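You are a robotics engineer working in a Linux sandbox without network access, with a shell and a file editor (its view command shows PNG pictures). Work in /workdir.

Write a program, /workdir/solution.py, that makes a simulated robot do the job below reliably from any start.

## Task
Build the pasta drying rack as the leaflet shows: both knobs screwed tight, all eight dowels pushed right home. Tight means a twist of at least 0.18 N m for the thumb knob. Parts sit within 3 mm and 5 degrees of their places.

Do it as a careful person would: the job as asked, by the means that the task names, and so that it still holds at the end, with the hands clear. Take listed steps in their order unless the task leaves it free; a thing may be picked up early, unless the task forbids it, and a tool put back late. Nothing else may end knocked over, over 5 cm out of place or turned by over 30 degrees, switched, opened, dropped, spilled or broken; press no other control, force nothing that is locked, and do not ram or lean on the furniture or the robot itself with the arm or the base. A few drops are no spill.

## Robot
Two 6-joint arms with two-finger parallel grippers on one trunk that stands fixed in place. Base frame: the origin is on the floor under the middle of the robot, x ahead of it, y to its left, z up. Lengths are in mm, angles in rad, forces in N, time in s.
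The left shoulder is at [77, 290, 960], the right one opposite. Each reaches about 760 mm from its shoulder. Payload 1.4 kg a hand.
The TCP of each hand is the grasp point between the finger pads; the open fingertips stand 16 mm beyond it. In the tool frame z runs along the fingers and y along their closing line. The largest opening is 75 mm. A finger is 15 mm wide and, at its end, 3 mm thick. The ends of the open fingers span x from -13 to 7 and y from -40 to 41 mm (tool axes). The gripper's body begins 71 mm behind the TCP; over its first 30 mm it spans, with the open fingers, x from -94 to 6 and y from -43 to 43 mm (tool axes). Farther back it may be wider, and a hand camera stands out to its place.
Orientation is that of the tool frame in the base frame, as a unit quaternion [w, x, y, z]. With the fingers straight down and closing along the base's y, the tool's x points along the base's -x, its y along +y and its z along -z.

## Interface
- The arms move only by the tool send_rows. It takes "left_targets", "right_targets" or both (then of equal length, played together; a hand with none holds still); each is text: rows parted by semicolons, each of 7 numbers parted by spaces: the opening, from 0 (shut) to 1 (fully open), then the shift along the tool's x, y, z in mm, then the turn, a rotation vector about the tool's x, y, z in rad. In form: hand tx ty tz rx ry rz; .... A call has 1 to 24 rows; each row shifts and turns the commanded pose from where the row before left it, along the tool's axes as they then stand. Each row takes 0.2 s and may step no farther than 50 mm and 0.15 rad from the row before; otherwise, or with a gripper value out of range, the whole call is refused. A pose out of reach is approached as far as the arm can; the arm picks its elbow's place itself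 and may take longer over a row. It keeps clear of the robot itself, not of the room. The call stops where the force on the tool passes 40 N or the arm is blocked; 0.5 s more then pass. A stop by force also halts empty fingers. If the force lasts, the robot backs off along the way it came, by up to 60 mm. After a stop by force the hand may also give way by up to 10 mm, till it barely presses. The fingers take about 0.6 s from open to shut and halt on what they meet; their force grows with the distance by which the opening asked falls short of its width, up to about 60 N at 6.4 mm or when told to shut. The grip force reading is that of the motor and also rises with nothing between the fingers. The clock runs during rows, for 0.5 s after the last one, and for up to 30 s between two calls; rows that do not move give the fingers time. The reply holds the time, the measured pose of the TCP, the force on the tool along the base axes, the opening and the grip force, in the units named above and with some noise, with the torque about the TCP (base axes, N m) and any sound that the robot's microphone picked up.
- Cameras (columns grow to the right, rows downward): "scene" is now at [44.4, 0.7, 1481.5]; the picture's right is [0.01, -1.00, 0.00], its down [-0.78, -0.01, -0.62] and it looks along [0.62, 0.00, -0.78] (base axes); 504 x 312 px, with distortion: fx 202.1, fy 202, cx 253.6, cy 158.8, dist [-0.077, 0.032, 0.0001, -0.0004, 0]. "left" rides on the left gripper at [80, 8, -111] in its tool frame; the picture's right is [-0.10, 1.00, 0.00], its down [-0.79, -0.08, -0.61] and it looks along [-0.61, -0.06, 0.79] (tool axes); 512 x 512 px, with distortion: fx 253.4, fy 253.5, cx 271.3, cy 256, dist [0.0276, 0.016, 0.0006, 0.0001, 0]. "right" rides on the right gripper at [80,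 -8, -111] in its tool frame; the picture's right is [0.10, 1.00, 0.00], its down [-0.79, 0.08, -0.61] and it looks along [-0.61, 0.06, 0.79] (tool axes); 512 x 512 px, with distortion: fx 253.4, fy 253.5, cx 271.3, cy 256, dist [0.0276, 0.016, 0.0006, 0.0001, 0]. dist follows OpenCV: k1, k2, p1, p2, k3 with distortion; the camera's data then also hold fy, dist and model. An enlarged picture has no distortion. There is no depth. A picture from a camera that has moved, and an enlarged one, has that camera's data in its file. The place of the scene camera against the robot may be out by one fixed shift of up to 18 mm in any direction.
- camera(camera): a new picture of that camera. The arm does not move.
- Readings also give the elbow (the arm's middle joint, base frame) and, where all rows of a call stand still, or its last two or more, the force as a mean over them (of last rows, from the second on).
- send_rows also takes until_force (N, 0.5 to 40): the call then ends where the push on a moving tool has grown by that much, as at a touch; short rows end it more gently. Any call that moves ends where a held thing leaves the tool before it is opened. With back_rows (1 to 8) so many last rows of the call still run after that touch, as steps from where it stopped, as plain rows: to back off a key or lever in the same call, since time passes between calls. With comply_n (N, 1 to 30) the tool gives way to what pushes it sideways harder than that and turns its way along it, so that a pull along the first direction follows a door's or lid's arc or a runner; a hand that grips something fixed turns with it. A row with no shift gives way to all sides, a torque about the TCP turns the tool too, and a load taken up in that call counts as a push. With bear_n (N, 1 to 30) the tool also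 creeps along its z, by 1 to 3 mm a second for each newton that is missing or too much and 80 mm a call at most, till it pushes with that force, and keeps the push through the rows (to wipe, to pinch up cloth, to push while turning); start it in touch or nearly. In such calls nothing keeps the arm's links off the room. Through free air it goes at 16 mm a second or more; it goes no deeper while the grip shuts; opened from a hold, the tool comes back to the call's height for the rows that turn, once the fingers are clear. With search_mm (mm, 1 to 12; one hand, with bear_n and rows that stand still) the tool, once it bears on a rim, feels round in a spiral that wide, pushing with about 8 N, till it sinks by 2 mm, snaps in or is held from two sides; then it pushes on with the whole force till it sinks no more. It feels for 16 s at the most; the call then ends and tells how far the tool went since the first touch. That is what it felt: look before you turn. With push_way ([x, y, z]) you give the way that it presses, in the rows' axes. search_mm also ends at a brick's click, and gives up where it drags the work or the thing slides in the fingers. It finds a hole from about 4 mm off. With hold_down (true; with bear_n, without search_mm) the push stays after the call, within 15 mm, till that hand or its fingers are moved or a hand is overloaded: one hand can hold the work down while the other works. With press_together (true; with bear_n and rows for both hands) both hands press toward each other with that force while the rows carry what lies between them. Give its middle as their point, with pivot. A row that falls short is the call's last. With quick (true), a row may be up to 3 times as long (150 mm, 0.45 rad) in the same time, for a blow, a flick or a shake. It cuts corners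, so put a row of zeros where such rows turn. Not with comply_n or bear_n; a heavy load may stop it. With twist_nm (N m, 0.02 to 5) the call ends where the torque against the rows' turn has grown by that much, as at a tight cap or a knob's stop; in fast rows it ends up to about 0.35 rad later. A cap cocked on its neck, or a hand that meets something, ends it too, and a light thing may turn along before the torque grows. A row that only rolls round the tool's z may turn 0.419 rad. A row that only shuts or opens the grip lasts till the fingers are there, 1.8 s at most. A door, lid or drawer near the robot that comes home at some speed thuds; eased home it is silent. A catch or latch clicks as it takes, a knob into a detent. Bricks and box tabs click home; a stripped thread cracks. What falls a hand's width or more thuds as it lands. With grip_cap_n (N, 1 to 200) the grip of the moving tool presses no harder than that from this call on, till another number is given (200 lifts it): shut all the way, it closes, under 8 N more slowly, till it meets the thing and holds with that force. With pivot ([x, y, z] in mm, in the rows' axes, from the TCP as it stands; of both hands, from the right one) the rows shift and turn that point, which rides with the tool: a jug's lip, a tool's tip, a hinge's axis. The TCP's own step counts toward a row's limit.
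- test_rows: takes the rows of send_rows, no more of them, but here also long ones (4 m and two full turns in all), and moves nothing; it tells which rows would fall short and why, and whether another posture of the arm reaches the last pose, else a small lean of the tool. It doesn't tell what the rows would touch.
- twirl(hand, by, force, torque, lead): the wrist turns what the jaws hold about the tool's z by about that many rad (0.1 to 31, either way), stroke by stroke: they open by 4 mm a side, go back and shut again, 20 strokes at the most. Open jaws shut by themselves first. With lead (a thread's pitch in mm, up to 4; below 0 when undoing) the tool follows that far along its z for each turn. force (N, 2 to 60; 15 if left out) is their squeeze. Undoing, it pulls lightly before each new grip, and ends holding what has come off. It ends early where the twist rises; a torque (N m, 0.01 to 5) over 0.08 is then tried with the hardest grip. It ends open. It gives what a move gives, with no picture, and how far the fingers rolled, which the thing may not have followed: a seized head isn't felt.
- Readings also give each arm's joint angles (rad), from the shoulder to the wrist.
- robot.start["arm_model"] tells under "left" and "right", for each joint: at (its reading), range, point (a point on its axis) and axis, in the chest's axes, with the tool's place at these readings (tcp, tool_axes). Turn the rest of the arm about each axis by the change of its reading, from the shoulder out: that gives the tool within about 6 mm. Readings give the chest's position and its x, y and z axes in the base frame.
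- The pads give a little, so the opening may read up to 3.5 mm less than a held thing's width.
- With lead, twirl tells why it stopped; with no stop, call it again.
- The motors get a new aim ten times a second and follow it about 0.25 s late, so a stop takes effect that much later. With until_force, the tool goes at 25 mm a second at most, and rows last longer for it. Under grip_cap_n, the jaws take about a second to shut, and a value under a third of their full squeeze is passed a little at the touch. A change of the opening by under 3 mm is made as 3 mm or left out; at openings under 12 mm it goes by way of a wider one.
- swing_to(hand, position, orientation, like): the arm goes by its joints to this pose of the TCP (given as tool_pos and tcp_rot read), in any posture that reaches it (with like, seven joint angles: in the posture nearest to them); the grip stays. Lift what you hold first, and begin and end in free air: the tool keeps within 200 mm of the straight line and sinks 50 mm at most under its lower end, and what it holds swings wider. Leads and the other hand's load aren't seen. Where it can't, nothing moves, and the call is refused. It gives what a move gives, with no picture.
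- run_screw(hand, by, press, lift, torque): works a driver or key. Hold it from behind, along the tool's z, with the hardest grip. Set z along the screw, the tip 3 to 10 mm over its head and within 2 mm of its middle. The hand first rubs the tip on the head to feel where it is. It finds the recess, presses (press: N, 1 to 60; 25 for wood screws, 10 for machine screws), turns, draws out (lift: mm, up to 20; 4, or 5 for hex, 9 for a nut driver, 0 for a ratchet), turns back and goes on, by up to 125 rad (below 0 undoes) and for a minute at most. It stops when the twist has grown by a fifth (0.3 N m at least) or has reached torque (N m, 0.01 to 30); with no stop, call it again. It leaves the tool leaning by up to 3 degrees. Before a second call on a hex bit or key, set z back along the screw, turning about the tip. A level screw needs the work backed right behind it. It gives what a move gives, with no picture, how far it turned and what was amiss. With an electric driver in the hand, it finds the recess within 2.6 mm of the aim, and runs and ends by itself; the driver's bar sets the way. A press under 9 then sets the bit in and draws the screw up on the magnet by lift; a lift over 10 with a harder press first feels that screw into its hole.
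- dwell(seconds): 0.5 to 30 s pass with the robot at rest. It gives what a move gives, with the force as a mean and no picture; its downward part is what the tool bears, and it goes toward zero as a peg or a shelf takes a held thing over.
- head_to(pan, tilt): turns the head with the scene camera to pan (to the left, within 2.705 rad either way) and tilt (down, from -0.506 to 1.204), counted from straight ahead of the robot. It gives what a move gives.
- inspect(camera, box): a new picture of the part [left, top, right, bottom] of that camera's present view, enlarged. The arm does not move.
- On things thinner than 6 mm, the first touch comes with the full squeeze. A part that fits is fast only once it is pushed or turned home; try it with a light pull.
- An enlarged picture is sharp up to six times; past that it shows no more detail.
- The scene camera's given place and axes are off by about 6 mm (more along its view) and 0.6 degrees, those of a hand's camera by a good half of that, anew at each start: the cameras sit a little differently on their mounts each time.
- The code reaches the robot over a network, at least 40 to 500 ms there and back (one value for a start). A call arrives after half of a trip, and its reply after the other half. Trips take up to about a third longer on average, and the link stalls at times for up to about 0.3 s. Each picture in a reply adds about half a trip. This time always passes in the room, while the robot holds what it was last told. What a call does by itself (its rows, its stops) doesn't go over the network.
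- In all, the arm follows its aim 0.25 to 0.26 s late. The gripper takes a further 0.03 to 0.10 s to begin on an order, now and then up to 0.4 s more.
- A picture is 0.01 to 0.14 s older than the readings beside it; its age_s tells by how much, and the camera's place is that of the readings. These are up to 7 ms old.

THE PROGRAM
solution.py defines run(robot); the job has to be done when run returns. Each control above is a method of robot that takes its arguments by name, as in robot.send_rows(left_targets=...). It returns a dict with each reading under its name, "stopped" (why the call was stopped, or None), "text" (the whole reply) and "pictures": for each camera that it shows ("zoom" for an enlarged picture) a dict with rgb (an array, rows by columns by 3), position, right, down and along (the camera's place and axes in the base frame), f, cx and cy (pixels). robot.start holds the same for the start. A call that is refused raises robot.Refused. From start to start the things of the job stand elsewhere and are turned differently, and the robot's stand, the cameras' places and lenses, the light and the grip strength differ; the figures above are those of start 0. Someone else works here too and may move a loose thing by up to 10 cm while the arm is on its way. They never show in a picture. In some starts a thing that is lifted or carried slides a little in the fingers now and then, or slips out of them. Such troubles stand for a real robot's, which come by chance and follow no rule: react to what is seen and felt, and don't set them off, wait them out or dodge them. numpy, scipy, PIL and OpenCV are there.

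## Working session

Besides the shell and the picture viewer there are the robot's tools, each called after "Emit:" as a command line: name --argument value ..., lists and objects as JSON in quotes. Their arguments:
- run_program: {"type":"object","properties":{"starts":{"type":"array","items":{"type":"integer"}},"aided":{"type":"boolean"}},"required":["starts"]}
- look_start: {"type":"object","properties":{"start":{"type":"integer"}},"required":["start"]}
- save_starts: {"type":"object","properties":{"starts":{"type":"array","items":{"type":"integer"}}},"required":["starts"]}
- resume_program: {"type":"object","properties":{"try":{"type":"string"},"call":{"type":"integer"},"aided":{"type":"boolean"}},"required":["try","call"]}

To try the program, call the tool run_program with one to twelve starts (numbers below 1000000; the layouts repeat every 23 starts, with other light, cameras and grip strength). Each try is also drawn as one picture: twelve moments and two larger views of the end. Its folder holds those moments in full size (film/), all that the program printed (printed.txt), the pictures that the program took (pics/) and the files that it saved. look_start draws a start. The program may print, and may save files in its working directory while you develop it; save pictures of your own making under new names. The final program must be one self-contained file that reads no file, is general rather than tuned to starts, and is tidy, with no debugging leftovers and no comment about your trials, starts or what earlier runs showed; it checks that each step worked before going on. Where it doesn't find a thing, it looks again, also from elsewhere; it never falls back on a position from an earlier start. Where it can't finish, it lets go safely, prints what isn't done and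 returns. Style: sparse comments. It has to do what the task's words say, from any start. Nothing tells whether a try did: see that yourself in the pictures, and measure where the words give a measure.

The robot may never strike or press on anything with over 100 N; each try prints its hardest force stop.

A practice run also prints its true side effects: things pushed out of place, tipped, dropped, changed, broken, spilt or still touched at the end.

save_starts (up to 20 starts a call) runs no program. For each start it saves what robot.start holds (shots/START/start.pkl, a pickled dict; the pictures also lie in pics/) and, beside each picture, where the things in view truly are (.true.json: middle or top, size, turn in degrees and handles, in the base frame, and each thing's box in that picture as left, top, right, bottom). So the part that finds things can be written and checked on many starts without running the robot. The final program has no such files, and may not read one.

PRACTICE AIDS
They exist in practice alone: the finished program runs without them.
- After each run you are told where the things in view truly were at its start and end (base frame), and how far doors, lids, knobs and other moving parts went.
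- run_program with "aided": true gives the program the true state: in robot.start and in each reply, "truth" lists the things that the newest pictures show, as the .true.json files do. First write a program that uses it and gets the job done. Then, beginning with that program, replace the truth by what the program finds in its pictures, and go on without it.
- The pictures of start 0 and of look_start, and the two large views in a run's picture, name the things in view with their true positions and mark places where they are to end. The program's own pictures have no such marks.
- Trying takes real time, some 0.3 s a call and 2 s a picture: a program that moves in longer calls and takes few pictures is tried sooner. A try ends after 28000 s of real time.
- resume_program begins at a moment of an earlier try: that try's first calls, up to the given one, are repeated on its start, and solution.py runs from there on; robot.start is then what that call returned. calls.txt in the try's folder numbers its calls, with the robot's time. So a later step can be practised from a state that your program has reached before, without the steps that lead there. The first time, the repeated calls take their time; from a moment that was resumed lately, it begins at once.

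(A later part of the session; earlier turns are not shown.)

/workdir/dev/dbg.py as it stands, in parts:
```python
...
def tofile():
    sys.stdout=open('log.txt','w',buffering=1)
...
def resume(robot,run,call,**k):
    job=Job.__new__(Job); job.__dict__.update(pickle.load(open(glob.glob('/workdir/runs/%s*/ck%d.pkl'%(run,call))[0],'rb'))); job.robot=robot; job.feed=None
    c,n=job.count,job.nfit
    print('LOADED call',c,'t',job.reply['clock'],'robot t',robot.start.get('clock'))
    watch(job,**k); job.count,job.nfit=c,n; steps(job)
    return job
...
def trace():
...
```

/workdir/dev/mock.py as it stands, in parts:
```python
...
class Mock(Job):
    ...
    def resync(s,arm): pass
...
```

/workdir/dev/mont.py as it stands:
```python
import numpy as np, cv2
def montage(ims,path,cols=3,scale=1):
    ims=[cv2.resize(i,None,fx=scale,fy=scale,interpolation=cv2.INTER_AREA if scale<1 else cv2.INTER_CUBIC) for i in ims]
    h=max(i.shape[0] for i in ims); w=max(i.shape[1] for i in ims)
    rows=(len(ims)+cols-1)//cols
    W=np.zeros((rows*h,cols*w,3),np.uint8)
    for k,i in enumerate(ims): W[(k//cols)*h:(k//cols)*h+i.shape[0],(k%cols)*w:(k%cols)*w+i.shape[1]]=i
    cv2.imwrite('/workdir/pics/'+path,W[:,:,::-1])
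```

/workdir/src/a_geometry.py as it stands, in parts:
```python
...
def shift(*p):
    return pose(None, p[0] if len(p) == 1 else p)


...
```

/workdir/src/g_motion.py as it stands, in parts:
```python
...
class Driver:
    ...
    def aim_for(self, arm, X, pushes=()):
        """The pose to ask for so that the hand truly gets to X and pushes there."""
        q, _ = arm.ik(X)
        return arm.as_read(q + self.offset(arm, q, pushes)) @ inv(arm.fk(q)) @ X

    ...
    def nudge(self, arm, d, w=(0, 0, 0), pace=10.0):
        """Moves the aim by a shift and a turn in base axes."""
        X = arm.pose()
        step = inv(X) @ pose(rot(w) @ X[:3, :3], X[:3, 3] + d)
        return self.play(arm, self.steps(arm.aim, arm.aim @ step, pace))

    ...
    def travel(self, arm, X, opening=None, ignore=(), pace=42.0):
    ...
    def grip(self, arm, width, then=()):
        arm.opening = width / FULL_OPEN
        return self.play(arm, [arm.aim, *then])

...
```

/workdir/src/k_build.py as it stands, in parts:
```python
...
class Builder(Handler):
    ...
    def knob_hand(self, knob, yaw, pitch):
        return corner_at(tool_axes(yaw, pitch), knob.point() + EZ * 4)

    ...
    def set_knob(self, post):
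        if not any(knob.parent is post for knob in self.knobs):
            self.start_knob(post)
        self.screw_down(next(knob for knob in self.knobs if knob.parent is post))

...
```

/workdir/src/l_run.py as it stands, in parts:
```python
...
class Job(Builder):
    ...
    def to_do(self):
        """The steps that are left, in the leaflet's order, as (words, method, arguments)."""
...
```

```bash
cd /workdir/runs; grep -v "F0 out\|sighting\|  fit" 038_start12/log.txt | sed -n '/call 237 /,/call 546 /p' | cut -c1-200 | grep -v "look"
```

```text
STEP set_knob [] call 237 t 290 real 214
   plan right knob [ 357.41 -133.71  750.82] 24 1 23 0.15
   knob rests -0.02024428480084095 [0.37 0.02 0.  ]
   turned 60
   pull: hand rose 3.61 from -0.3 risen -0.73 aim [-0.33 -0.    9.9 ]
   swing left 45.0 14.999999999999998 -81.0
   stroke 0 to go 5.33 gap 6.0 trim [0.07 0.64 0.29]
   stroke 2 to go 4.8 gap 5.43 trim [-0.36  0.14 -0.13]
   stroke 4 to go 4.27 gap 4.89 trim [-0.79 -0.39 -0.49]
   stroke 6 to go 3.73 gap 4.35 trim [-1.08 -0.58 -0.98]
   stroke 8 to go 3.2 gap 3.84 trim [-1.47 -0.55 -1.47]
   stroke 10 to go 2.67 gap 3.3 trim [-1.22 -1.56 -1.44]
   stroke 12 to go 2.13 gap 2.81 trim [-1.55 -1.63 -1.96]
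   stroke 14 to go 1.6 gap 2.25 trim [-1.36 -1.92 -1.68]
   stroke 15 to go 1.33 gap 1.99 trim [-1.27 -2.52 -1.39]
   stroke 16 to go 1.07 gap 1.74 trim [-1.47 -2.59 -1.37]
   stroke 17 to go 0.8 gap 1.48 trim [-1.28 -2.83 -1.56]
   stroke 18 to go 0.53 gap 1.24 trim [-1.44 -2.9  -1.71]
      yaw 11 twist 0.13 free 0.12 0.1
      yaw 3 twist 0.18 free 0.12 0.16
      yaw -5 twist 0.14 free 0.12 0.16
      yaw -13 twist 0.13 free 0.12 0.09
      yaw -21 twist 0.17 free 0.12 0.13
      yaw -28 twist 0.11 free 0.12 0.11
      yaw -36 twist 0.11 free 0.13 0.09
      yaw -44 twist 0.14 free 0.13 0.11
      yaw -52 twist 0.16 free 0.13 0.16
      yaw -60 twist 0.13 free 0.14 0.11
      yaw -68 twist 0.13 free 0.13 0.07
      yaw -76 twist 0.13 free 0.13 0.07
      yaw -81 twist 0.08 free 0.13 0.1
   stroke 19 to go 0.27 gap 0.98 trim [-1.19 -3.14 -1.45]
      yaw 11 twist 0.11 free 0.13 0.14
      yaw 3 twist 0.09 free 0.13 0.13
      yaw -5 twist 0.09 free 0.13 0.07
      yaw -13 twist 0.18 free 0.13 0.12
      yaw -21 twist 0.09 free 0.13 0.06
      yaw -28 twist 0.13 free 0.13 0.09
      yaw -36 twist 0.14 free 0.13 0.14
      yaw -44 twist 0.17 free 0.13 0.14
      yaw -52 twist 0.17 free 0.13 0.13
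      yaw -60 twist 0.13 free 0.13 0.09
      yaw -68 twist 0.12 free 0.13 0.12
      yaw -76 twist 0.14 free 0.13 0.09
      yaw -81 twist 0.13 free 0.13 0.11
   stroke 20 to go 0.0 gap 0.72 trim [-1.11 -3.24 -1.44]
      yaw 11 twist 0.14 free 0.13 0.1
      yaw 3 twist 0.17 free 0.13 0.1
      yaw -5 twist 0.27 free 0.13 0.25
      yaw -8 twist 0.34 free 0.13 0.26
      yaw -12 twist 0.38 free 0.13 0.35
      yaw -15 twist 0.44 free 0.13 0.42
      yaw -18 twist 0.39 free 0.13 0.27
      yaw -22 twist 0.55 free 0.14 0.49
STEP set_knob [] call 399 t 597 real 438
   plan right knob [ 465.8  -148.8   750.22] 14 0 15 0.16
   knob rests 0.37386802598746877 [-0.39 -1.23  0.  ]
   turned 66
   pull: hand rose 1.28 from 0.25 risen -0.49 aim [-0.47 -0.15 14.9 ]
   swing right 40.0 99.0 3.0
   stroke 0 to go 5.32 gap 6.34 trim [ 0.08 -0.2   0.37]
   stroke 2 to go 4.78 gap 5.87 trim [0.04 0.44 0.77]
   stroke 4 to go 4.25 gap 5.35 trim [0.64 0.25 1.81]
   stroke 6 to go 3.72 gap 4.8 trim [0.95 0.43 2.47]
   stroke 8 to go 3.18 gap 4.3 trim [0.54 0.7  2.74]
   stroke 10 to go 2.65 gap 3.91 trim [-0.05  1.15  2.89]
   stroke 12 to go 2.12 gap 3.34 trim [0.41 1.71 3.06]
   stroke 14 to go 1.58 gap 2.87 trim [0.36 1.97 2.99]
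   stroke 15 to go 1.32 gap 2.56 trim [1.05 1.29 3.84]
   stroke 16 to go 1.05 gap 2.3 trim [1.61 1.37 4.52]
   stroke 17 to go 0.78 gap 2.06 trim [1.39 2.14 4.29]
   stroke 18 to go 0.52 gap 1.76 trim [2.28 1.79 4.89]
      yaw 96 twist 0.69 free 0.12 -0.05
STEP set_dowel [63.0, 1] call 546 t 871 real 618
```

```bash
cd /workdir; cat > solution.py <<'E'
import sys; sys.path.insert(0,'/workdir/dev')
import dbg
from dbg import *
def run(robot):
    tofile()
    job=resume(robot,'038_start14',468)
    arm=job.right
    def lag(tag):
        d,w=gap(arm.read_pose,arm.aim); print(tag,d.round(1),(w/DEG).round(2),arm.q.round(2))
    lag('start')
    job.nudge(arm,EZ*30); lag('up')
    arm.aim=arm.read_pose; job.resync(arm); lag('sync')
    knob=[k for k in job.knobs if k.fitted][0]
    hand=lambda yaw: shift(-30,-60,50)@job.knob_hand(knob,yaw,45*DEG)
    yaws=np.linspace(81*DEG,-15*DEG,16)
    job.travel(arm,hand(yaws[0])); job.resync(arm); lag('there')
    print([arm.ik(hand(y))[1].round(2) for y in yaws])
    for mode in ('grip','nogrip'):
        for k in range(10):
            job.grip(arm,0 if mode=='grip' else 46,[job.aim_for(arm,hand(y)) for y in yaws[1:]]); lag(mode+' fwd')
            job.grip(arm,46,[job.aim_for(arm,shift(EZ*4*(k>1))@hand(yaws[k])) for k in range(15)[::-1]]); lag(mode+'      back')
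        job.resync(arm); lag('sync')
E
```

```text
(no output)
```

Emit:
resume_program --try "038_start14" --call 468 --aided true

```text
start 14: the program ran to its end; ended at 794 s after 46 calls; force stops 0; side effects: none; picture: runs/040_start14/film.png
truly, at the start (base frame, mm): pasta rack foot middle [516.0, -36.0, 762.0], turned -90.0 degrees; pasta rack post middle [596.0, -166.0, 864.0], turned -90.0 degrees; pasta rack post middle [596.0, -246.0, 864.0], turned -90.0 degrees; pasta rack beam middle [516.0, 119.0, 767.0], turned -90.0 degrees; drying dowel middle [381.0, 264.0, 766.0], turned -180.0 degrees; drying dowel middle [421.0, 264.0, 766.0], turned -180.0 degrees; drying dowel middle [461.0, 264.0, 766.0], turned -180.0 degrees; drying dowel middle [501.0, 264.0, 766.0], turned -180.0 degrees; drying dowel middle [381.0, -336.0, 766.0], turned -180.0 degrees; drying dowel middle [421.0, -336.0, 766.0], turned -180.0 degrees; drying dowel middle [461.0, -336.0, 766.0], turned -180.0 degrees; drying dowel middle [501.0, -336.0, 766.0], turned -180.0 degrees; thumb knob middle [486.0, -176.0, 760.0], turned -90.0 degrees; thumb knob middle [341.0, -147.0, 760.0], turned -151.0 degrees; checked towel middle [624.0, 520.0, 764.0], its own corners [[522.0, 606.0, 745.0], [599.0, 526.0, 741.0], [743.0, 528.0, 741.0], [658.0, 412.0, 742.0]], 16% lying open
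truly, at the end (base frame, mm): pasta rack foot middle [415.0, -15.0, 762.0], turned -86.0 degrees; pasta rack post middle [315.0, -22.0, 866.0], turned 4.0 degrees; pasta rack post middle [515.0, -7.0, 866.0], turned -86.0 degrees; pasta rack beam middle [415.0, -15.0, 957.0], turned -85.0 degrees; drying dowel middle [381.0, 264.0, 766.0], turned -180.0 degrees; drying dowel middle [421.0, 264.0, 766.0], turned -180.0 degrees; drying dowel middle [461.0, 264.0, 766.0], turned -180.0 degrees; drying dowel middle [501.0, 264.0, 766.0], turned -180.0 degrees; drying dowel middle [381.0, -336.0, 766.0], turned -180.0 degrees; drying dowel middle [421.0, -336.0, 766.0], turned -180.0 degrees; drying dowel middle [461.0, -336.0, 766.0], turned -180.0 degrees; drying dowel middle [501.0, -336.0, 766.0], turned -180.0 degrees; thumb knob middle [486.0, -176.0, 760.0], turned -90.0 degrees; thumb knob middle [515.0, -7.0, 981.0], turned 9.0 degrees; blue work board middle [496.0, -36.0, 754.0], turned -90.0 degrees; checked towel middle [624.0, 520.0, 764.0], its own corners [[522.0, 606.0, 745.0], [599.0, 526.0, 741.0], [743.0, 528.0, 741.0], [658.0, 412.0, 742.0]], 16% lying open
```

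```bash
cd /workdir/runs; cat 040_start14/log.txt | cut -c1-200
```

```text
LOADED call 468 t 614.8 robot t 614.8
start [4.  1.4 8.8] [ 1.05 -2.24 -3.45] [ 0.37  0.82  0.63  1.33  0.9  -0.92]
  [469] TEXT right lag [ 1.1  0.6 16.1] [ 0.7 -0.9 -3.6] q [ 0.37  0.94  0.3   1.52  0.9  -0.92] ['right hand out of reach, approached as far as the arm can: row 3 (row 3: joint 4 at its end (1 is at 
up [ 1.1  0.6 16.1] [ 0.68 -0.94 -3.55] [ 0.37  0.94  0.3   1.52  0.9  -0.92]
sync [-0.1 -0.5 -3.7] [-0.33  0.53  0.04] [ 0.37  0.93  0.3   1.51  0.9  -0.92]
there [ 0.5 -1.4  5.1] [ 0.23 -0.28 -0.02] [ 0.33  0.59  0.93  1.21  0.9  -0.93]
[np.float64(0.18), np.float64(0.26), np.float64(0.31), np.float64(0.35), np.float64(0.38), np.float64(0.41), np.float64(0.42), np.float64(0.43), np.float64(0.44), np.float64(0.44), np.float64(0.43), n
grip fwd [ 0.1  1.  -0.5] [ 0.03 -0.18 -0.08] [0.65 0.48 1.09 1.04 2.16 0.74]
grip      back [ 1.  -0.7 -0.9] [-0.08  0.02  0.22] [ 0.33  0.58  0.92  1.22  0.9  -0.92]
grip fwd [-0.4  1.3 -0.2] [ 0.03 -0.18 -0.16] [0.64 0.48 1.09 1.04 2.16 0.74]
grip      back [ 0.8 -0.3 -1.3] [0.22 0.11 0.21] [ 0.33  0.58  0.92  1.22  0.9  -0.92]
grip fwd [ 0.3  1.6 -0.5] [-0.05  0.13 -0.19] [0.64 0.47 1.11 1.03 2.16 0.74]
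grip      back [ 1.  -0.4 -0.6] [-0.06  0.2   0.24] [ 0.33  0.57  0.93  1.21  0.9  -0.92]
grip fwd [0.8 1.2 0. ] [-0.27 -0.26 -0.14] [0.64 0.47 1.1  1.04 2.16 0.74]
grip      back [ 0.9 -0.4 -1.5] [-0.28  0.45  0.3 ] [ 0.33  0.57  0.94  1.2   0.9  -0.92]
grip fwd [ 0.1  1.  -0.8] [ 0.   -0.24 -0.16] [0.64 0.48 1.09 1.05 2.16 0.74]
grip      back [ 1.  -0.4 -0.3] [ 0.04 -0.02  0.11] [ 0.33  0.58  0.92  1.22  0.9  -0.92]
grip fwd [-0.   1.  -0.1] [-0.04  0.22 -0.2 ] [0.65 0.47 1.1  1.03 2.17 0.74]
grip      back [ 1.5 -1.5 -1.2] [ 0.08  0.13 -0.  ] [ 0.34  0.58  0.92  1.22  0.9  -0.92]
grip fwd [-0.   1.  -0.5] [-0.03 -0.04 -0.3 ] [0.64 0.48 1.09 1.04 2.16 0.73]
grip      back [ 1.7 -0.7 -0.1] [0.31 0.16 0.28] [ 0.34  0.57  0.93  1.21  0.91 -0.92]
grip fwd [ 0.   0.7 -0.6] [-0.33  0.27 -0.07] [0.65 0.47 1.1  1.03 2.16 0.74]
grip      back [ 1.3 -0.3 -0.5] [0.21 0.36 0.45] [ 0.33  0.57  0.94  1.2   0.91 -0.92]
grip fwd [-0.1  2.   0.3] [ 0.07 -0.03  0.1 ] [0.64 0.48 1.1  1.03 2.17 0.74]
grip      back [ 1.8  0.1 -0.4] [-0.07  0.03  0.22] [ 0.33  0.57  0.93  1.21  0.9  -0.93]
grip fwd [ 0.3  0.2 -0.1] [-0.02 -0.28 -0.05] [0.65 0.48 1.08 1.05 2.16 0.74]
grip      back [ 1.7 -0.6 -0.7] [0.11 0.07 0.51] [ 0.33  0.57  0.94  1.2   0.9  -0.92]
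sync [ 0.1 -1.  -0.7] [0.2  0.32 0.09] [ 0.33  0.58  0.92  1.21  0.9  -0.93]
nogrip fwd [0.3 1.6 0.1] [-0.12 -0.26 -0.09] [0.64 0.48 1.09 1.04 2.16 0.74]
nogrip      back [ 1.8 -0.3 -0.9] [0.01 0.25 0.32] [ 0.33  0.57  0.94  1.2   0.9  -0.92]
nogrip fwd [ 1.2  1.6 -0.1] [-0.06 -0.12 -0.19] [0.65 0.47 1.1  1.04 2.16 0.74]
nogrip      back [ 0.9 -0.2 -0.5] [ 0.02 -0.02  0.11] [ 0.33  0.58  0.92  1.22  0.9  -0.93]
nogrip fwd [-0.5  1.2 -0.5] [-0.08 -0.26 -0.2 ] [0.64 0.48 1.09 1.04 2.16 0.74]
nogrip      back [ 1.8 -0.2 -0.3] [-0.06  0.01  0.29] [ 0.33  0.57  0.94  1.21  0.9  -0.92]
nogrip fwd [ 0.9  1.3 -0.8] [-0.27 -0.23 -0.03] [0.64 0.47 1.1  1.04 2.16 0.74]
nogrip      back [ 1.6 -0.1 -0.4] [0.   0.26 0.32] [ 0.33  0.57  0.94  1.2   0.9  -0.92]
nogrip fwd [ 0.2  0.7 -0.9] [-0.06 -0.1  -0.19] [0.65 0.48 1.09 1.04 2.16 0.74]
nogrip      back [ 1.3 -0.6 -0.4] [0.02 0.14 0.18] [ 0.33  0.58  0.93  1.21  0.9  -0.92]
nogrip fwd [ 0.5  1.1 -0.4] [ 0.08 -0.17 -0.27] [0.65 0.48 1.09 1.04 2.16 0.74]
nogrip      back [ 1.6 -0.5 -0.3] [0.27 0.01 0.22] [ 0.33  0.58  0.92  1.22  0.91 -0.92]
nogrip fwd [-0.   0.9 -1.2] [-0.18 -0.13 -0.25] [0.64 0.48 1.09 1.04 2.16 0.74]
nogrip      back [ 1.1 -1.  -0.7] [0.03 0.23 0.39] [ 0.33  0.58  0.93  1.21  0.9  -0.92]
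nogrip fwd [ 0.2  0.9 -1. ] [-0.   -0.11 -0.04] [0.65 0.48 1.08 1.05 2.16 0.74]
nogrip      back [ 1.4 -1.3 -1.1] [0.02 0.14 0.18] [ 0.34  0.58  0.92  1.21  0.9  -0.92]
nogrip fwd [ 0.2  1.9 -0.4] [-0.06 -0.1  -0.19] [0.64 0.48 1.09 1.04 2.16 0.74]
nogrip      back [ 2.2 -0.2 -0.8] [-0.04  0.31  0.41] [ 0.33  0.56  0.95  1.2   0.9  -0.92]
nogrip fwd [ 0.   1.8 -1.1] [ 0.04 -0.12 -0.15] [0.64 0.48 1.09 1.04 2.16 0.74]
nogrip      back [ 3.  -0.6 -0.1] [ 0.04 -0.24  0.47] [ 0.33  0.57  0.93  1.21  0.9  -0.92]
sync [ 0.4 -1.  -1.4] [0.11 0.27 0.06] [ 0.33  0.58  0.92  1.22  0.9  -0.93]
```

```bash
cd /workdir; cat > solution.py <<'E'
import sys; sys.path.insert(0,'/workdir/dev')
import dbg
from dbg import *
def run(robot):
    dbg.VERBOSE=True
    tofile(); trace()
    job=resume(robot,'038_start14',257)
    try:
        job.set_knob(job.to_do()[0][2][0])
    except Trouble as t: print(t)
E
```

```text
(no output)
```

Emit:
resume_program --try "038_start14" --call 257 --aided true

```text
start 14: the program ran to its end; ended at 599 s after 192 calls; force stops 0; side effects: none; picture: runs/041_start14/film.png
truly, at the start (base frame, mm): pasta rack foot middle [516.0, -36.0, 762.0], turned -90.0 degrees; pasta rack post middle [596.0, -166.0, 864.0], turned -90.0 degrees; pasta rack post middle [596.0, -246.0, 864.0], turned -90.0 degrees; pasta rack beam middle [516.0, 119.0, 767.0], turned -90.0 degrees; drying dowel middle [381.0, 264.0, 766.0], turned -180.0 degrees; drying dowel middle [421.0, 264.0, 766.0], turned -180.0 degrees; drying dowel middle [461.0, 264.0, 766.0], turned -180.0 degrees; drying dowel middle [501.0, 264.0, 766.0], turned -180.0 degrees; drying dowel middle [381.0, -336.0, 766.0], turned -180.0 degrees; drying dowel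 middle [421.0, -336.0, 766.0], turned -180.0 degrees; drying dowel middle [461.0, -336.0, 766.0], turned -180.0 degrees; drying dowel middle [501.0, -336.0, 766.0], turned -180.0 degrees; thumb knob middle [486.0, -176.0, 760.0], turned -90.0 degrees; thumb knob middle [341.0, -147.0, 760.0], turned -151.0 degrees; checked towel middle [624.0, 520.0, 764.0], its own corners [[522.0, 606.0, 745.0], [599.0, 526.0, 741.0], [743.0, 528.0, 741.0], [658.0, 412.0, 742.0]], 16% lying open
truly, at the end (base frame, mm): pasta rack foot middle [417.0, -9.0, 762.0], turned -88.0 degrees; pasta rack post middle [317.0, -11.0, 866.0], turned 2.0 degrees; pasta rack post middle [516.0, -5.0, 866.0], turned -88.0 degrees; pasta rack beam middle [416.0, -7.0, 957.0], turned -89.0 degrees; drying dowel middle [381.0, 264.0, 766.0], turned -180.0 degrees; drying dowel middle [421.0, 264.0, 766.0], turned -180.0 degrees; drying dowel middle [461.0, 264.0, 766.0], turned -180.0 degrees; drying dowel middle [501.0, 264.0, 766.0], turned -180.0 degrees; drying dowel middle [381.0, -336.0, 766.0], turned -180.0 degrees; drying dowel middle [421.0, -336.0, 766.0], turned -180.0 degrees; drying dowel middle [461.0, -336.0, 766.0], turned -180.0 degrees; drying dowel middle [501.0, -336.0, 766.0], turned -180.0 degrees; thumb knob middle [486.0, -176.0, 760.0], turned -90.0 degrees; thumb knob middle [516.0, -4.0, 981.0], turned 19.0 degrees; blue work board middle [496.0, -36.0, 754.0], turned -90.0 degrees; pasta rack leaflet middle [803.0, 154.0, 873.0], turned -83.0 degrees
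```

```bash
cd /workdir/runs; grep -v "F0 out\|sighting\|  fit" 041_start14/log.txt | sed 's/"\(right\|left\) joints allow[^"]*"//' | cut -c1-260 | awk 'NR<14 || NR>45' | head -130
```

```text
LOADED call 257 t 295.1 robot t 296.0
STEP set_knob [] call 257 t 295 real 0
   plan right knob [ 418.7  -127.5   751.95] 17 1 22 0.14
  [258] TEXT right lag [ 0.4  0.6 -1.8] [ 0.1 -0.2 -0.2] q [ 0.69  0.34  2.37 -0.14  2.14  0.68] []
  [261] TEXT right lag [ 2.3  0.5 -1.2] [ 0.2 -0.2 -0. ] q [ 0.63  0.5   2.3  -0.27  2.12  0.61] []
  [262] TEXT right lag [ 2.2  0.2 -1.7] [ 0.4 -0.2 -0. ] q [ 0.62  0.51  2.3  -0.27  2.11  0.61] []
  [263] TEXT right lag [-0.3 -1.  -2.7] [-0.1  0.4 -0. ] q [ 0.62  0.52  2.3  -0.3   2.11  0.61] []
  [264] TEXT right lag [-0.3 -1.3 -1.5] [-0.2  0.5  0. ] q [ 0.62  0.52  2.3  -0.3   2.11  0.61] []
  [265] TEXT right lag [ 0.1 -1.6 -1.4] [ 0.   0.1 -0.3] q [ 0.62  0.52  2.3  -0.29  2.11  0.61] []
  [266] TEXT right lag [0.8 1.5 3.8] [ 0.4 -0.5  0. ] q [ 0.61  0.37  2.26 -0.09  2.11  0.61] []
  [267] TEXT right lag [ 1.8 -0.8 -1.2] [-0.1 -0.2  0.2] q [ 0.54  0.52  1.16  0.69  1.45 -0.12] []
  [268] TEXT left lag [ 0.6 -1.2  0.8] [-0.4 -0.4 -0. ] q [ 0.68 -0.2   2.05  0.21  1.71  0.07] []
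   look dist 30.1 aside [ 1.1 -1.4 -0. ] doubt 0.56 in hand [ 7.6 -0.  17.4] [  -0.2 -133.6   -0.5]
  [310] TEXT right lag [-0.1 -0.2 15.1] [ 0.2 -1.1 -4. ] q [0.71 0.77 0.8  1.05 2.22 0.8 ] []
   pull: hand rose -0.44 from -0.43 risen -0.71 aim [-0.08  0.13 14.85]
  [314] TEXT right lag [1.9 1.1 0.5] [-0.3 -0.5 -4. ] q [0.72 0.74 0.88 1.   2.22 0.8 ] []
  [315] TEXT right lag [1.5 0.5 8.3] [ 0.3 -1.  -3.8] q [0.72 0.75 0.88 1.   2.22 0.8 ] []
  [316] TEXT right lag [1.3 0.8 8.1] [ 0.2 -1.  -3.9] q [0.72 0.75 0.88 1.   2.22 0.8 ] []
  [317] TEXT right lag [ 2.2  4.5 14.9] [ 1.  -2.2 -3.9] q [0.76 0.65 0.97 1.03 2.19 0.77] []
   swing right 45.0 81.0 -14.999999999999998
  [318] TEXT left lag [-2.3  1.2 -1.9] [ 0.2 -0.   0.4] q [-0.74 -0.08  1.79  1.19  1.31 -0.92] []
  [319] TEXT left lag [-1.2  0.6 -0.1] [ 0.4 -0.   0.3] q [-0.75 -0.08  1.8   1.19  1.31 -0.92] []
  [320] TEXT right lag [1.8 0.3 5.7] [ 0.9 -1.1 -4. ] q [ 0.37  0.96  0.3   1.5   0.89 -0.97] []
  [322] TEXT right lag [4.3 1.6 7.5] [ 0.3 -1.9 -4.2] q [ 0.42  0.9   0.58  1.26  0.9  -0.91] []
  [323] TEXT right lag [ 4.6  1.3 13.7] [ 0.6 -2.8 -4.4] q [ 0.42  0.85  0.68  1.17  0.93 -0.85] []
  [324] TEXT right lag [ 3.4  1.9 15.4] [ 0.8 -2.8 -4.4] q [ 0.42  0.82  0.72  1.13  0.94 -0.83] []
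  [325] TEXT right lag [ 3.7  2.4 17.6] [ 1.1 -3.2 -4.4] q [ 0.43  0.81  0.74  1.12  0.94 -0.82] []
  [326] TEXT right lag [ 2.4  2.7 15.4] [ 0.7 -2.6 -4. ] q [ 0.42  0.79  0.76  1.09  0.94 -0.81] []
   stroke 0 to go 5.33 gap 5.41 trim [-0.14  0.25 -0.61]
  [328] TEXT right lag [-0.5  2.8 -1.1] [ 0.3  0.2 -4.1] q [0.7  0.73 0.87 1.   2.16 0.71] []
  [329] TEXT right lag [3.7 0.9 7.5] [ 0.7 -1.5 -3.8] q [ 0.42  0.88  0.61  1.23  0.91 -0.9 ] []
  [330] TEXT right lag [ 5.  -1.3 12.6] [ 0.6 -2.5 -4.4] q [ 0.42  0.84  0.69  1.16  0.92 -0.85] []
  [331] TEXT right lag [ 5.6 -0.5 17.2] [ 1.2 -3.1 -4.6] q [ 0.42  0.83  0.71  1.14  0.94 -0.83] []
  [332] TEXT right lag [ 5.  -0.3 18.1] [ 1.1 -3.3 -4.6] q [ 0.42  0.81  0.73  1.12  0.94 -0.82] []
  [333] TEXT right lag [ 4.3  0.9 16.1] [ 0.9 -2.8 -4.5] q [ 0.42  0.78  0.76  1.09  0.94 -0.82] []
  [334] TEXT right lag [ 1.1  1.5 -1.3] [ 0.1 -0.2 -4.5] q [0.7  0.73 0.87 1.   2.15 0.71] []
  [335] TEXT right lag [5.3 0.9 6.1] [ 0.7 -1.4 -4.2] q [ 0.42  0.88  0.62  1.24  0.91 -0.91] []
  [336] TEXT right lag [ 6.  -1.  11.5] [ 0.5 -2.1 -4.5] q [ 0.42  0.83  0.71  1.14  0.92 -0.85] []
  [337] TEXT right lag [ 5.9 -1.1 15.2] [ 0.8 -2.8 -4.7] q [ 0.42  0.83  0.71  1.14  0.94 -0.83] []
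  [338] TEXT right lag [ 5.1 -0.  17.1] [ 1.1 -3.1 -4.7] q [ 0.42  0.82  0.72  1.12  0.94 -0.82] []
  [339] TEXT right lag [ 4.4  0.5 16.2] [ 0.9 -2.7 -4.7] q [ 0.42  0.8   0.75  1.1   0.94 -0.82] []
   stroke 2 to go 4.8 gap 4.9 trim [-0.16  0.49 -0.45]
  [341] TEXT right lag [0.5 1.3 0.5] [-0.  -0.2 -4.3] q [0.7  0.73 0.87 1.   2.15 0.72] []
  [342] TEXT right lag [ 4.2 -0.6  6.1] [ 0.8 -1.5 -4.1] q [ 0.43  0.9   0.57  1.26  0.91 -0.9 ] []
  [343] TEXT right lag [ 5.7 -1.5 11.5] [ 0.6 -2.3 -4.8] q [ 0.42  0.83  0.71  1.15  0.92 -0.85] []
  [344] TEXT right lag [ 5.9 -1.2 17.3] [ 0.9 -3.3 -5. ] q [ 0.42  0.83  0.72  1.13  0.93 -0.83] []
  [345] TEXT right lag [ 4.2 -0.3 16.3] [ 1.2 -2.9 -4.5] q [ 0.42  0.8   0.74  1.1   0.95 -0.82] []
  [346] TEXT right lag [1.9 1.5 2. ] [-0.  -0.6 -4.5] q [0.7  0.73 0.88 0.99 2.14 0.72] []
  [347] TEXT right lag [ 5.6 -1.   6.6] [ 0.5 -1.6 -4.2] q [ 0.43  0.89  0.6   1.24  0.91 -0.9 ] []
  [348] TEXT right lag [ 4.3 -1.7 11.9] [ 0.7 -2.2 -4.5] q [ 0.42  0.85  0.69  1.16  0.93 -0.85] []
  [349] TEXT right lag [ 4.9 -0.8 16.9] [ 1.  -2.9 -4.6] q [ 0.42  0.82  0.74  1.12  0.94 -0.83] []
  [350] TEXT right lag [ 6.3 -1.4 18.3] [ 1.3 -3.2 -4.5] q [ 0.43  0.81  0.74  1.11  0.95 -0.82] []
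  [351] TEXT right lag [ 5.2  1.2 20.3] [ 1.5 -3.6 -4.3] q [ 0.42  0.81  0.74  1.11  0.94 -0.82] []
   stroke 4 to go 4.27 gap 4.3 trim [0.24 1.16 0.71]
  [353] TEXT right lag [ 2.  -0.2  2.6] [-0.3 -0.6 -4.5] q [0.7  0.73 0.88 0.99 2.14 0.72] []
  [354] TEXT right lag [5.4 1.  8.4] [ 1.3 -1.9 -4.2] q [ 0.43  0.92  0.55  1.28  0.92 -0.91] []
  [355] TEXT right lag [ 5.6 -1.5 13.4] [ 0.8 -2.4 -4.9] q [ 0.43  0.83  0.71  1.14  0.92 -0.85] []
  [356] TEXT right lag [ 6.  -1.1 17.8] [ 1.3 -3.1 -4.7] q [ 0.42  0.82  0.74  1.12  0.94 -0.83] []
  [357] TEXT right lag [ 6.3 -0.8 15.8] [ 0.9 -2.9 -4.4] q [ 0.42  0.79  0.77  1.09  0.94 -0.81] []
  [358] TEXT right lag [1.3 0.7 0.1] [-0.3 -0.1 -4.4] q [0.7  0.72 0.88 0.98 2.15 0.72] []
  [359] TEXT right lag [4.9 0.8 7.1] [ 0.9 -1.6 -4.1] q [ 0.43  0.89  0.59  1.24  0.92 -0.9 ] []
  [360] TEXT right lag [ 5.3 -0.8 11.5] [ 0.5 -2.2 -4.7] q [ 0.42  0.84  0.7   1.14  0.92 -0.85] []
  [361] TEXT right lag [ 4.9 -0.  16.4] [ 1.  -3.  -4.8] q [ 0.42  0.83  0.72  1.13  0.94 -0.83] []
  [362] TEXT right lag [ 4.6  0.6 18.1] [ 1.3 -3.3 -4.5] q [ 0.42  0.81  0.74  1.11  0.95 -0.82] []
  [363] TEXT right lag [ 3.5  2.1 17.1] [ 1.4 -2.9 -4.2] q [ 0.42  0.8   0.76  1.09  0.95 -0.82] []
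   stroke 6 to go 3.73 gap 3.8 trim [-0.04  1.66  0.69]
  [365] TEXT right lag [ 0.2  2.2 -0. ] [ 0.  -0.3 -4.4] q [0.7  0.73 0.87 1.   2.15 0.72] []
  [366] TEXT right lag [5.  0.7 6.9] [ 1.  -1.2 -4.1] q [ 0.43  0.88  0.62  1.22  0.92 -0.9 ] []
  [367] TEXT right lag [ 5.3 -1.7 10.5] [ 0.6 -2.2 -4.6] q [ 0.43  0.84  0.69  1.16  0.92 -0.84] []
  [368] TEXT right lag [ 5.7 -2.3 15.2] [ 0.8 -2.6 -4.9] q [ 0.43  0.81  0.75  1.11  0.94 -0.83] []
  [369] TEXT right lag [ 6.6 -1.2 17.5] [ 0.9 -2.7 -4.6] q [ 0.42  0.79  0.79  1.08  0.94 -0.82] []
  [370] TEXT right lag [ 6.2 -0.5 13.4] [ 0.8 -2.5 -4.7] q [ 0.42  0.79  0.75  1.1   0.94 -0.82] []
  [371] TEXT right lag [ 0.1  1.5 -2.8] [-0.2  0.2 -4.4] q [0.7  0.72 0.88 0.99 2.15 0.72] []
  [372] TEXT right lag [4.7 0.6 6.6] [ 0.6 -1.6 -4.2] q [ 0.43  0.89  0.61  1.24  0.91 -0.9 ] []
  [373] TEXT right lag [ 5.6 -1.8 10.9] [ 0.2 -2.3 -5. ] q [ 0.43  0.83  0.71  1.14  0.92 -0.85] []
  [374] TEXT right lag [ 6.2 -1.2 15.8] [ 0.7 -3.1 -4.9] q [ 0.43  0.82  0.74  1.12  0.94 -0.83] []
  [375] TEXT right lag [ 5.6  0.2 18. ] [ 1.  -3.1 -4.8] q [ 0.42  0.8   0.77  1.09  0.95 -0.82] []
  [376] TEXT right lag [ 5.7 -1.4 13.2] [ 1.1 -2.7 -4.8] q [ 0.43  0.8   0.74  1.1   0.95 -0.82] []
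   stroke 8 to go 3.2 gap 3.29 trim [-0.08  1.96 -0.73]
  [378] TEXT right lag [ 0.8  2.  -2.5] [ 0.1  0.2 -4.4] q [0.7  0.72 0.88 0.99 2.16 0.71] []
  [379] TEXT right lag [ 4.  -0.4  5.4] [ 0.4 -1.3 -4.1] q [ 0.43  0.88  0.61  1.22  0.91 -0.9 ] []
  [380] TEXT right lag [ 5.1 -3.   8.9] [ 0.  -2.3 -4.9] q [ 0.43  0.84  0.7   1.14  0.92 -0.85] []
  [381] TEXT right lag [ 6.  -3.1 13.4] [ 0.3 -2.8 -5.1] q [ 0.43  0.81  0.75  1.11  0.93 -0.83] []
  [382] TEXT right lag [ 5.6 -1.2 17.4] [ 0.9 -2.9 -5. ] q [ 0.42  0.8   0.77  1.09  0.95 -0.82] []
  [383] TEXT right lag [ 6.1 -1.1 15.9] [ 1.1 -3.  -4.6] q [ 0.43  0.8   0.75  1.1   0.95 -0.81] []
  [384] TEXT right lag [ 2.   1.1 -0.3] [ 0.  -0.2 -4.5] q [0.7  0.72 0.89 0.98 2.15 0.72] []
  [385] TEXT right lag [ 5.2 -1.6  5. ] [ 0.7 -1.2 -4.2] q [ 0.44  0.88  0.62  1.22  0.92 -0.9 ] []
  [386] TEXT right lag [ 6.  -3.5  8.6] [ 0.1 -1.7 -5. ] q [ 0.43  0.83  0.72  1.13  0.92 -0.85] []
  [387] TEXT right lag [ 6.5 -3.8 13. ] [ 0.2 -2.6 -5.3] q [ 0.42  0.82  0.73  1.12  0.93 -0.83] []
  [388] TEXT right lag [ 5.  -1.1 16.3] [ 0.7 -2.9 -4.5] q [ 0.42  0.8   0.77  1.09  0.95 -0.81] []
  [389] TEXT right lag [ 5.3  0.3 15.9] [ 1.1 -2.9 -4.3] q [ 0.42  0.8   0.76  1.1   0.95 -0.82] []
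   stroke 10 to go 2.67 gap 2.77 trim [ 0.09  2.97 -0.19]
  [391] TEXT right lag [1.9 0.7 1. ] [ 0.2 -0.5 -4.5] q [0.7  0.73 0.87 1.   2.15 0.72] []
  [392] TEXT right lag [ 3.7 -1.3  5.7] [ 0.8 -0.9 -4.4] q [ 0.44  0.9   0.59  1.23  0.92 -0.9 ] []
  [393] TEXT right lag [ 4.6 -2.6  8.9] [ 0.3 -1.9 -4.8] q [ 0.43  0.84  0.7   1.14  0.92 -0.84] []
  [394] TEXT right lag [ 5.5 -2.9 12.7] [ 0.6 -2.5 -4.7] q [ 0.43  0.82  0.74  1.12  0.94 -0.82] []
  [395] TEXT right lag [ 5.5 -2.  16. ] [ 0.8 -2.9 -4.6] q [ 0.42  0.8   0.77  1.09  0.94 -0.82] []
  [396] TEXT right lag [ 4.9 -1.3 17.6] [ 1.1 -3.1 -4.5] q [ 0.42  0.8   0.76  1.1   0.95 -0.82] []
  [397] TEXT right lag [1.1 0.2 2.5] [-0.3 -0.6 -4.7] q [0.7  0.73 0.88 0.98 2.14 0.72] []
  [398] TEXT right lag [ 4.4 -0.3  4.3] [ 0.7 -1.  -4.3] q [ 0.43  0.88  0.61  1.22  0.92 -0.9 ] []
  [399] TEXT right lag [ 5.7 -1.5  7.9] [ 0.2 -1.8 -4.7] q [ 0.43  0.83  0.72  1.13  0.92 -0.84] []
  [400] TEXT right lag [ 6.4 -2.  11.6] [ 0.3 -2.6 -4.7] q [ 0.43  0.82  0.74  1.11  0.93 -0.82] []
  [401] TEXT right lag [ 6.8 -1.  15.6] [ 0.7 -2.9 -4.6] q [ 0.43  0.8   0.77  1.09  0.94 -0.82] []
  [402] TEXT right lag [ 6.9 -0.3 17.6] [ 1.  -2.9 -4.6] q [ 0.43  0.8   0.77  1.09  0.95 -0.82] []
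   stroke 12 to go 2.13 gap 2.27 trim [0.65 3.27 1.16]
  [404] TEXT right lag [1.4 0.4 2.5] [-0.4 -0.5 -4.5] q [0.7  0.72 0.9  0.97 2.14 0.72] []
  [405] TEXT right lag [4.7 2.  6.1] [ 0.6 -1.3 -4.2] q [ 0.43  0.89  0.6   1.23  0.91 -0.9 ] []
  [406] TEXT right lag [ 4.9 -1.1  9.8] [ 0.2 -1.8 -5. ] q [ 0.43  0.84  0.7   1.15  0.92 -0.85] []
  [407] TEXT right lag [ 6.4 -2.1 13.5] [ 0.6 -2.7 -5.2] q [ 0.43  0.83  0.73  1.12  0.94 -0.83] []
  [408] TEXT right lag [ 5.6 -0.6 16.3] [ 0.8 -2.9 -4.6] q [ 0.42  0.79  0.78  1.08  0.95 -0.81] []
  [409] TEXT right lag [ 5.6 -0.2 12.3] [ 0.9 -2.8 -4.3] q [ 0.43  0.8   0.75  1.1   0.95 -0.81] []
  [410] TEXT right lag [ 0.4  3.1 -2.2] [ 0.2  0.1 -4.5] q [0.7  0.72 0.89 0.98 2.15 0.71] []
  [411] TEXT right lag [4.2 0.3 5.5] [ 0.7 -1.4 -3.9] q [ 0.43  0.9   0.58  1.24  0.92 -0.89] []
  [412] TEXT right lag [ 5.7 -3.2  8.6] [ 0.2 -2.  -4.9] q [ 0.43  0.84  0.71  1.14  0.92 -0.85] []
  [413] TEXT right lag [ 5.8 -2.6 12.4] [ 0.3 -2.5 -5.2] q [ 0.42  0.81  0.75  1.11  0.93 -0.83] []
  [414] TEXT right lag [ 5.8 -2.1 16. ] [ 0.6 -3.1 -5. ] q [ 0.42  0.81  0.76  1.09  0.94 -0.82] []
  [415] TEXT right lag [ 5.  -0.3 18.6] [ 1.2 -3.2 -4.5] q [ 0.42  0.8   0.77  1.09  0.96 -0.81] []
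   stroke 14 to go 1.6 gap 1.75 trim [0.68 4.04 2.86]
  [417] TEXT right lag [2.1 1.7 3.5] [ 0.  -0.7 -4.4] q [0.7  0.73 0.89 0.99 2.15 0.72] []
  [418] TEXT right lag [ 6.9 -0.3  6.3] [ 0.6 -1.6 -4.4] q [ 0.44  0.9   0.57  1.25  0.91 -0.9 ] []
  [419] TEXT right lag [ 5.5 -2.   9.7] [ 0.4 -2.2 -5.2] q [ 0.43  0.86  0.67  1.16  0.92 -0.85] []
  [420] TEXT right lag [ 5.8 -1.8 13.2] [ 0.6 -2.6 -4.9] q [ 0.43  0.81  0.76  1.1   0.94 -0.82] []
  [421] TEXT right lag [ 5.6 -0.7 16. ] [ 1.  -3.  -4.7] q [ 0.42  0.81  0.76  1.1   0.95 -0.82] []
  [422] TEXT right lag [ 5.6 -0.9 17. ] [ 1.2 -2.9 -4.6] q [ 0.43  0.8   0.77  1.09  0.95 -0.82] []
   stroke 15 to go 1.33 gap 1.55 trim [0.71 4.44 3.71]
  [424] TEXT right lag [0.8 2.2 1.7] [ 0.1 -0.7 -4.3] q [0.7  0.74 0.87 1.   2.15 0.72] []
  [425] TEXT right lag [4.7 0.  6.9] [ 0.9 -1.6 -4.3] q [ 0.44  0.93  0.52  1.28  0.92 -0.9 ] []
  [426] TEXT right lag [ 5.3 -4.6  9.9] [ 0.2 -2.  -5.2] q [ 0.43  0.84  0.7   1.14  0.91 -0.85] []
  [427] TEXT right lag [ 5.9 -3.  13.4] [ 0.4 -2.6 -5.1] q [ 0.42  0.81  0.75  1.1   0.93 -0.83] []
  [428] TEXT right lag [ 5.7 -0.4 17. ] [ 0.9 -2.9 -4.7] q [ 0.42  0.8   0.78  1.09  0.95 -0.82] []
```

```bash
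cd /workdir/runs; grep -v "F0 out\|sighting\|  fit" 041_start14/log.txt | sed 's/"\(right\|left\) joints allow[^"]*"//' | cut -c1-360 | awk 'NR>=14 && NR<=46'
```

```text
   look dist 30.0 aside [ 0.9 -1.5 -0. ] doubt 0.49 in hand [ 7.8 -0.1 17.2] [  -0.2 -133.5   -0.5]
  [275] TEXT left lag [-1.6  0.4  0.1] [-0.2  0.2 -0.3] q [ 0.19  0.69  0.83  1.27  0.55 -1.22] []
   look dist 30.3 aside [ 0.6 -1.5  0. ] doubt 0.49 in hand [ 7.8 -0.  17.1] [  -0.2 -133.4   -0.5]
  [279] TEXT right lag [ 1.1 -1.2  3.3] [ 0.6 -0.6 -0. ] q [ 0.54  0.51  1.22  0.64  1.45 -0.12] []
  [280] TEXT right lag [ 1.  -1.2  3.2] [ 0.6 -0.6  0.1] q [ 0.54  0.51  1.23  0.62  1.44 -0.12] []
  [281] TEXT right lag [ 1.7 -1.   2.6] [ 0.7 -0.5  0.1] q [ 0.53  0.5   1.25  0.61  1.44 -0.12] []
  [282] TEXT right lag [ 1.6 -0.7  2.2] [ 0.7 -0.6  0.1] q [ 0.53  0.5   1.25  0.6   1.44 -0.12] []
  [283] TEXT right lag [ 1.3 -0.7  2.2] [ 0.6 -0.4  0.2] q [ 0.53  0.5   1.27  0.59  1.44 -0.12] []
  [284] TEXT right lag [ 1.2 -1.2  2.2] [ 0.7 -0.5  0.2] q [ 0.53  0.5   1.27  0.58  1.44 -0.12] []
   look dist 8.4 aside [-0.1 -0.4  0. ] doubt 0.48 in hand [ 7.8 -0.  17.1] [  -0.1 -133.5   -0.5]
  [288] TEXT right lag [ 1.1 -0.6  2. ] [ 0.7 -0.5  0.2] q [ 0.53  0.5   1.28  0.58  1.44 -0.12] []
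  [289] TEXT right lag [ 1.5 -1.4  2.4] [ 0.7 -0.7  0.1] q [ 0.53  0.5   1.28  0.57  1.44 -0.12] []
  [290] TEXT right lag [ 0.5 -0.1  1.9] [ 0.6 -0.5  0.2] q [ 0.53  0.5   1.29  0.56  1.44 -0.12] []
  [291] TEXT right lag [ 0.1 -0.9  1.2] [ 0.4 -0.4 -0.1] q [ 0.53  0.5   1.29  0.56  1.44 -0.12] []
  [292] TEXT right lag [ 1.1 -0.1  4.6] [ 0.6 -0.6 -0.2] q [ 0.53  0.5   1.31  0.55  1.44 -0.12] []
  [293] TEXT right lag [ 1.3 -0.4  3.4] [ 0.6 -0.6 -0.2] q [ 0.53  0.5   1.31  0.55  1.44 -0.12] []
  [294] TEXT right lag [ 1.2 -0.1  2. ] [ 0.6 -0.6 -0.1] q [ 0.53  0.5   1.31  0.55  1.44 -0.12] []
  [295] TEXT right lag [1.1 0.4 0.4] [ 0.4 -0.5 -0.1] q [ 0.53  0.49  1.32  0.54  1.44 -0.12] []
  [296] TEXT right lag [ 0.9 -0.  -1. ] [ 0.4 -0.4 -0.1] q [ 0.53  0.49  1.32  0.53  1.44 -0.12] []
  [297] TEXT right lag [ 1.6  0.3 -2.5] [ 0.3 -0.1 -0.1] q [ 0.53  0.48  1.34  0.52  1.44 -0.12] []
  [298] TEXT right lag [ 1.3  0.4 -3.7] [ 0.2 -0.2  0. ] q [ 0.53  0.48  1.34  0.52  1.44 -0.12] []
  [299] TEXT right lag [ 1.2  0.4 -5.2] [ 0.1  0.1 -0.1] q [ 0.53  0.48  1.34  0.52  1.44 -0.12] []
  [300] TEXT right lag [ 0.8  0.1 -6.6] [-0.1  0.2 -0.2] q [ 0.53  0.48  1.34  0.51  1.43 -0.12] []
   look dist -0.4 aside [-0.   0.2 -0. ] doubt 0.46 in hand [ 7.9 -0.  17. ] [  -0.1 -133.2   -0.5]
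   knob rests -0.3692183487439631 [-0.01  0.25 -0.  ]
  [304] TEXT right lag [1.1 0.6 1.1] [-0.2 -0.3 -4.2] q [0.72 0.73 0.88 0.99 2.22 0.79] ['right hand out of reach, approached as far as the arm can: row 10 (row 10: the arm would meet the other arm; short by 1.0 mm and 0.07 rad)', ]
   turned 60
  [305] TEXT right lag [0.6 0.6 3.9] [-0.1 -0.5 -4.3] q [0.71 0.74 0.87 1.   2.22 0.79] []
  [306] TEXT right lag [0.7 0.7 6.2] [ 0.  -0.6 -4.2] q [0.71 0.74 0.86 1.   2.22 0.79] []
  [307] TEXT right lag [0.6 0.4 8.6] [-0.  -0.6 -4.1] q [0.71 0.75 0.85 1.01 2.22 0.79] []
  [308] TEXT right lag [ 0.2  0.1 10.5] [ 0.1 -0.9 -4. ] q [0.71 0.76 0.83 1.03 2.22 0.8 ] []
  [309] TEXT right lag [-0.1  0.2 12.8] [ 0.1 -1.  -4. ] q [0.71 0.77 0.82 1.04 2.22 0.8 ] []
  [310] TEXT right lag [-0.1 -0.2 15.1] [ 0.2 -1.1 -4. ] q [0.71 0.77 0.8  1.05 2.22 0.8 ] []
```

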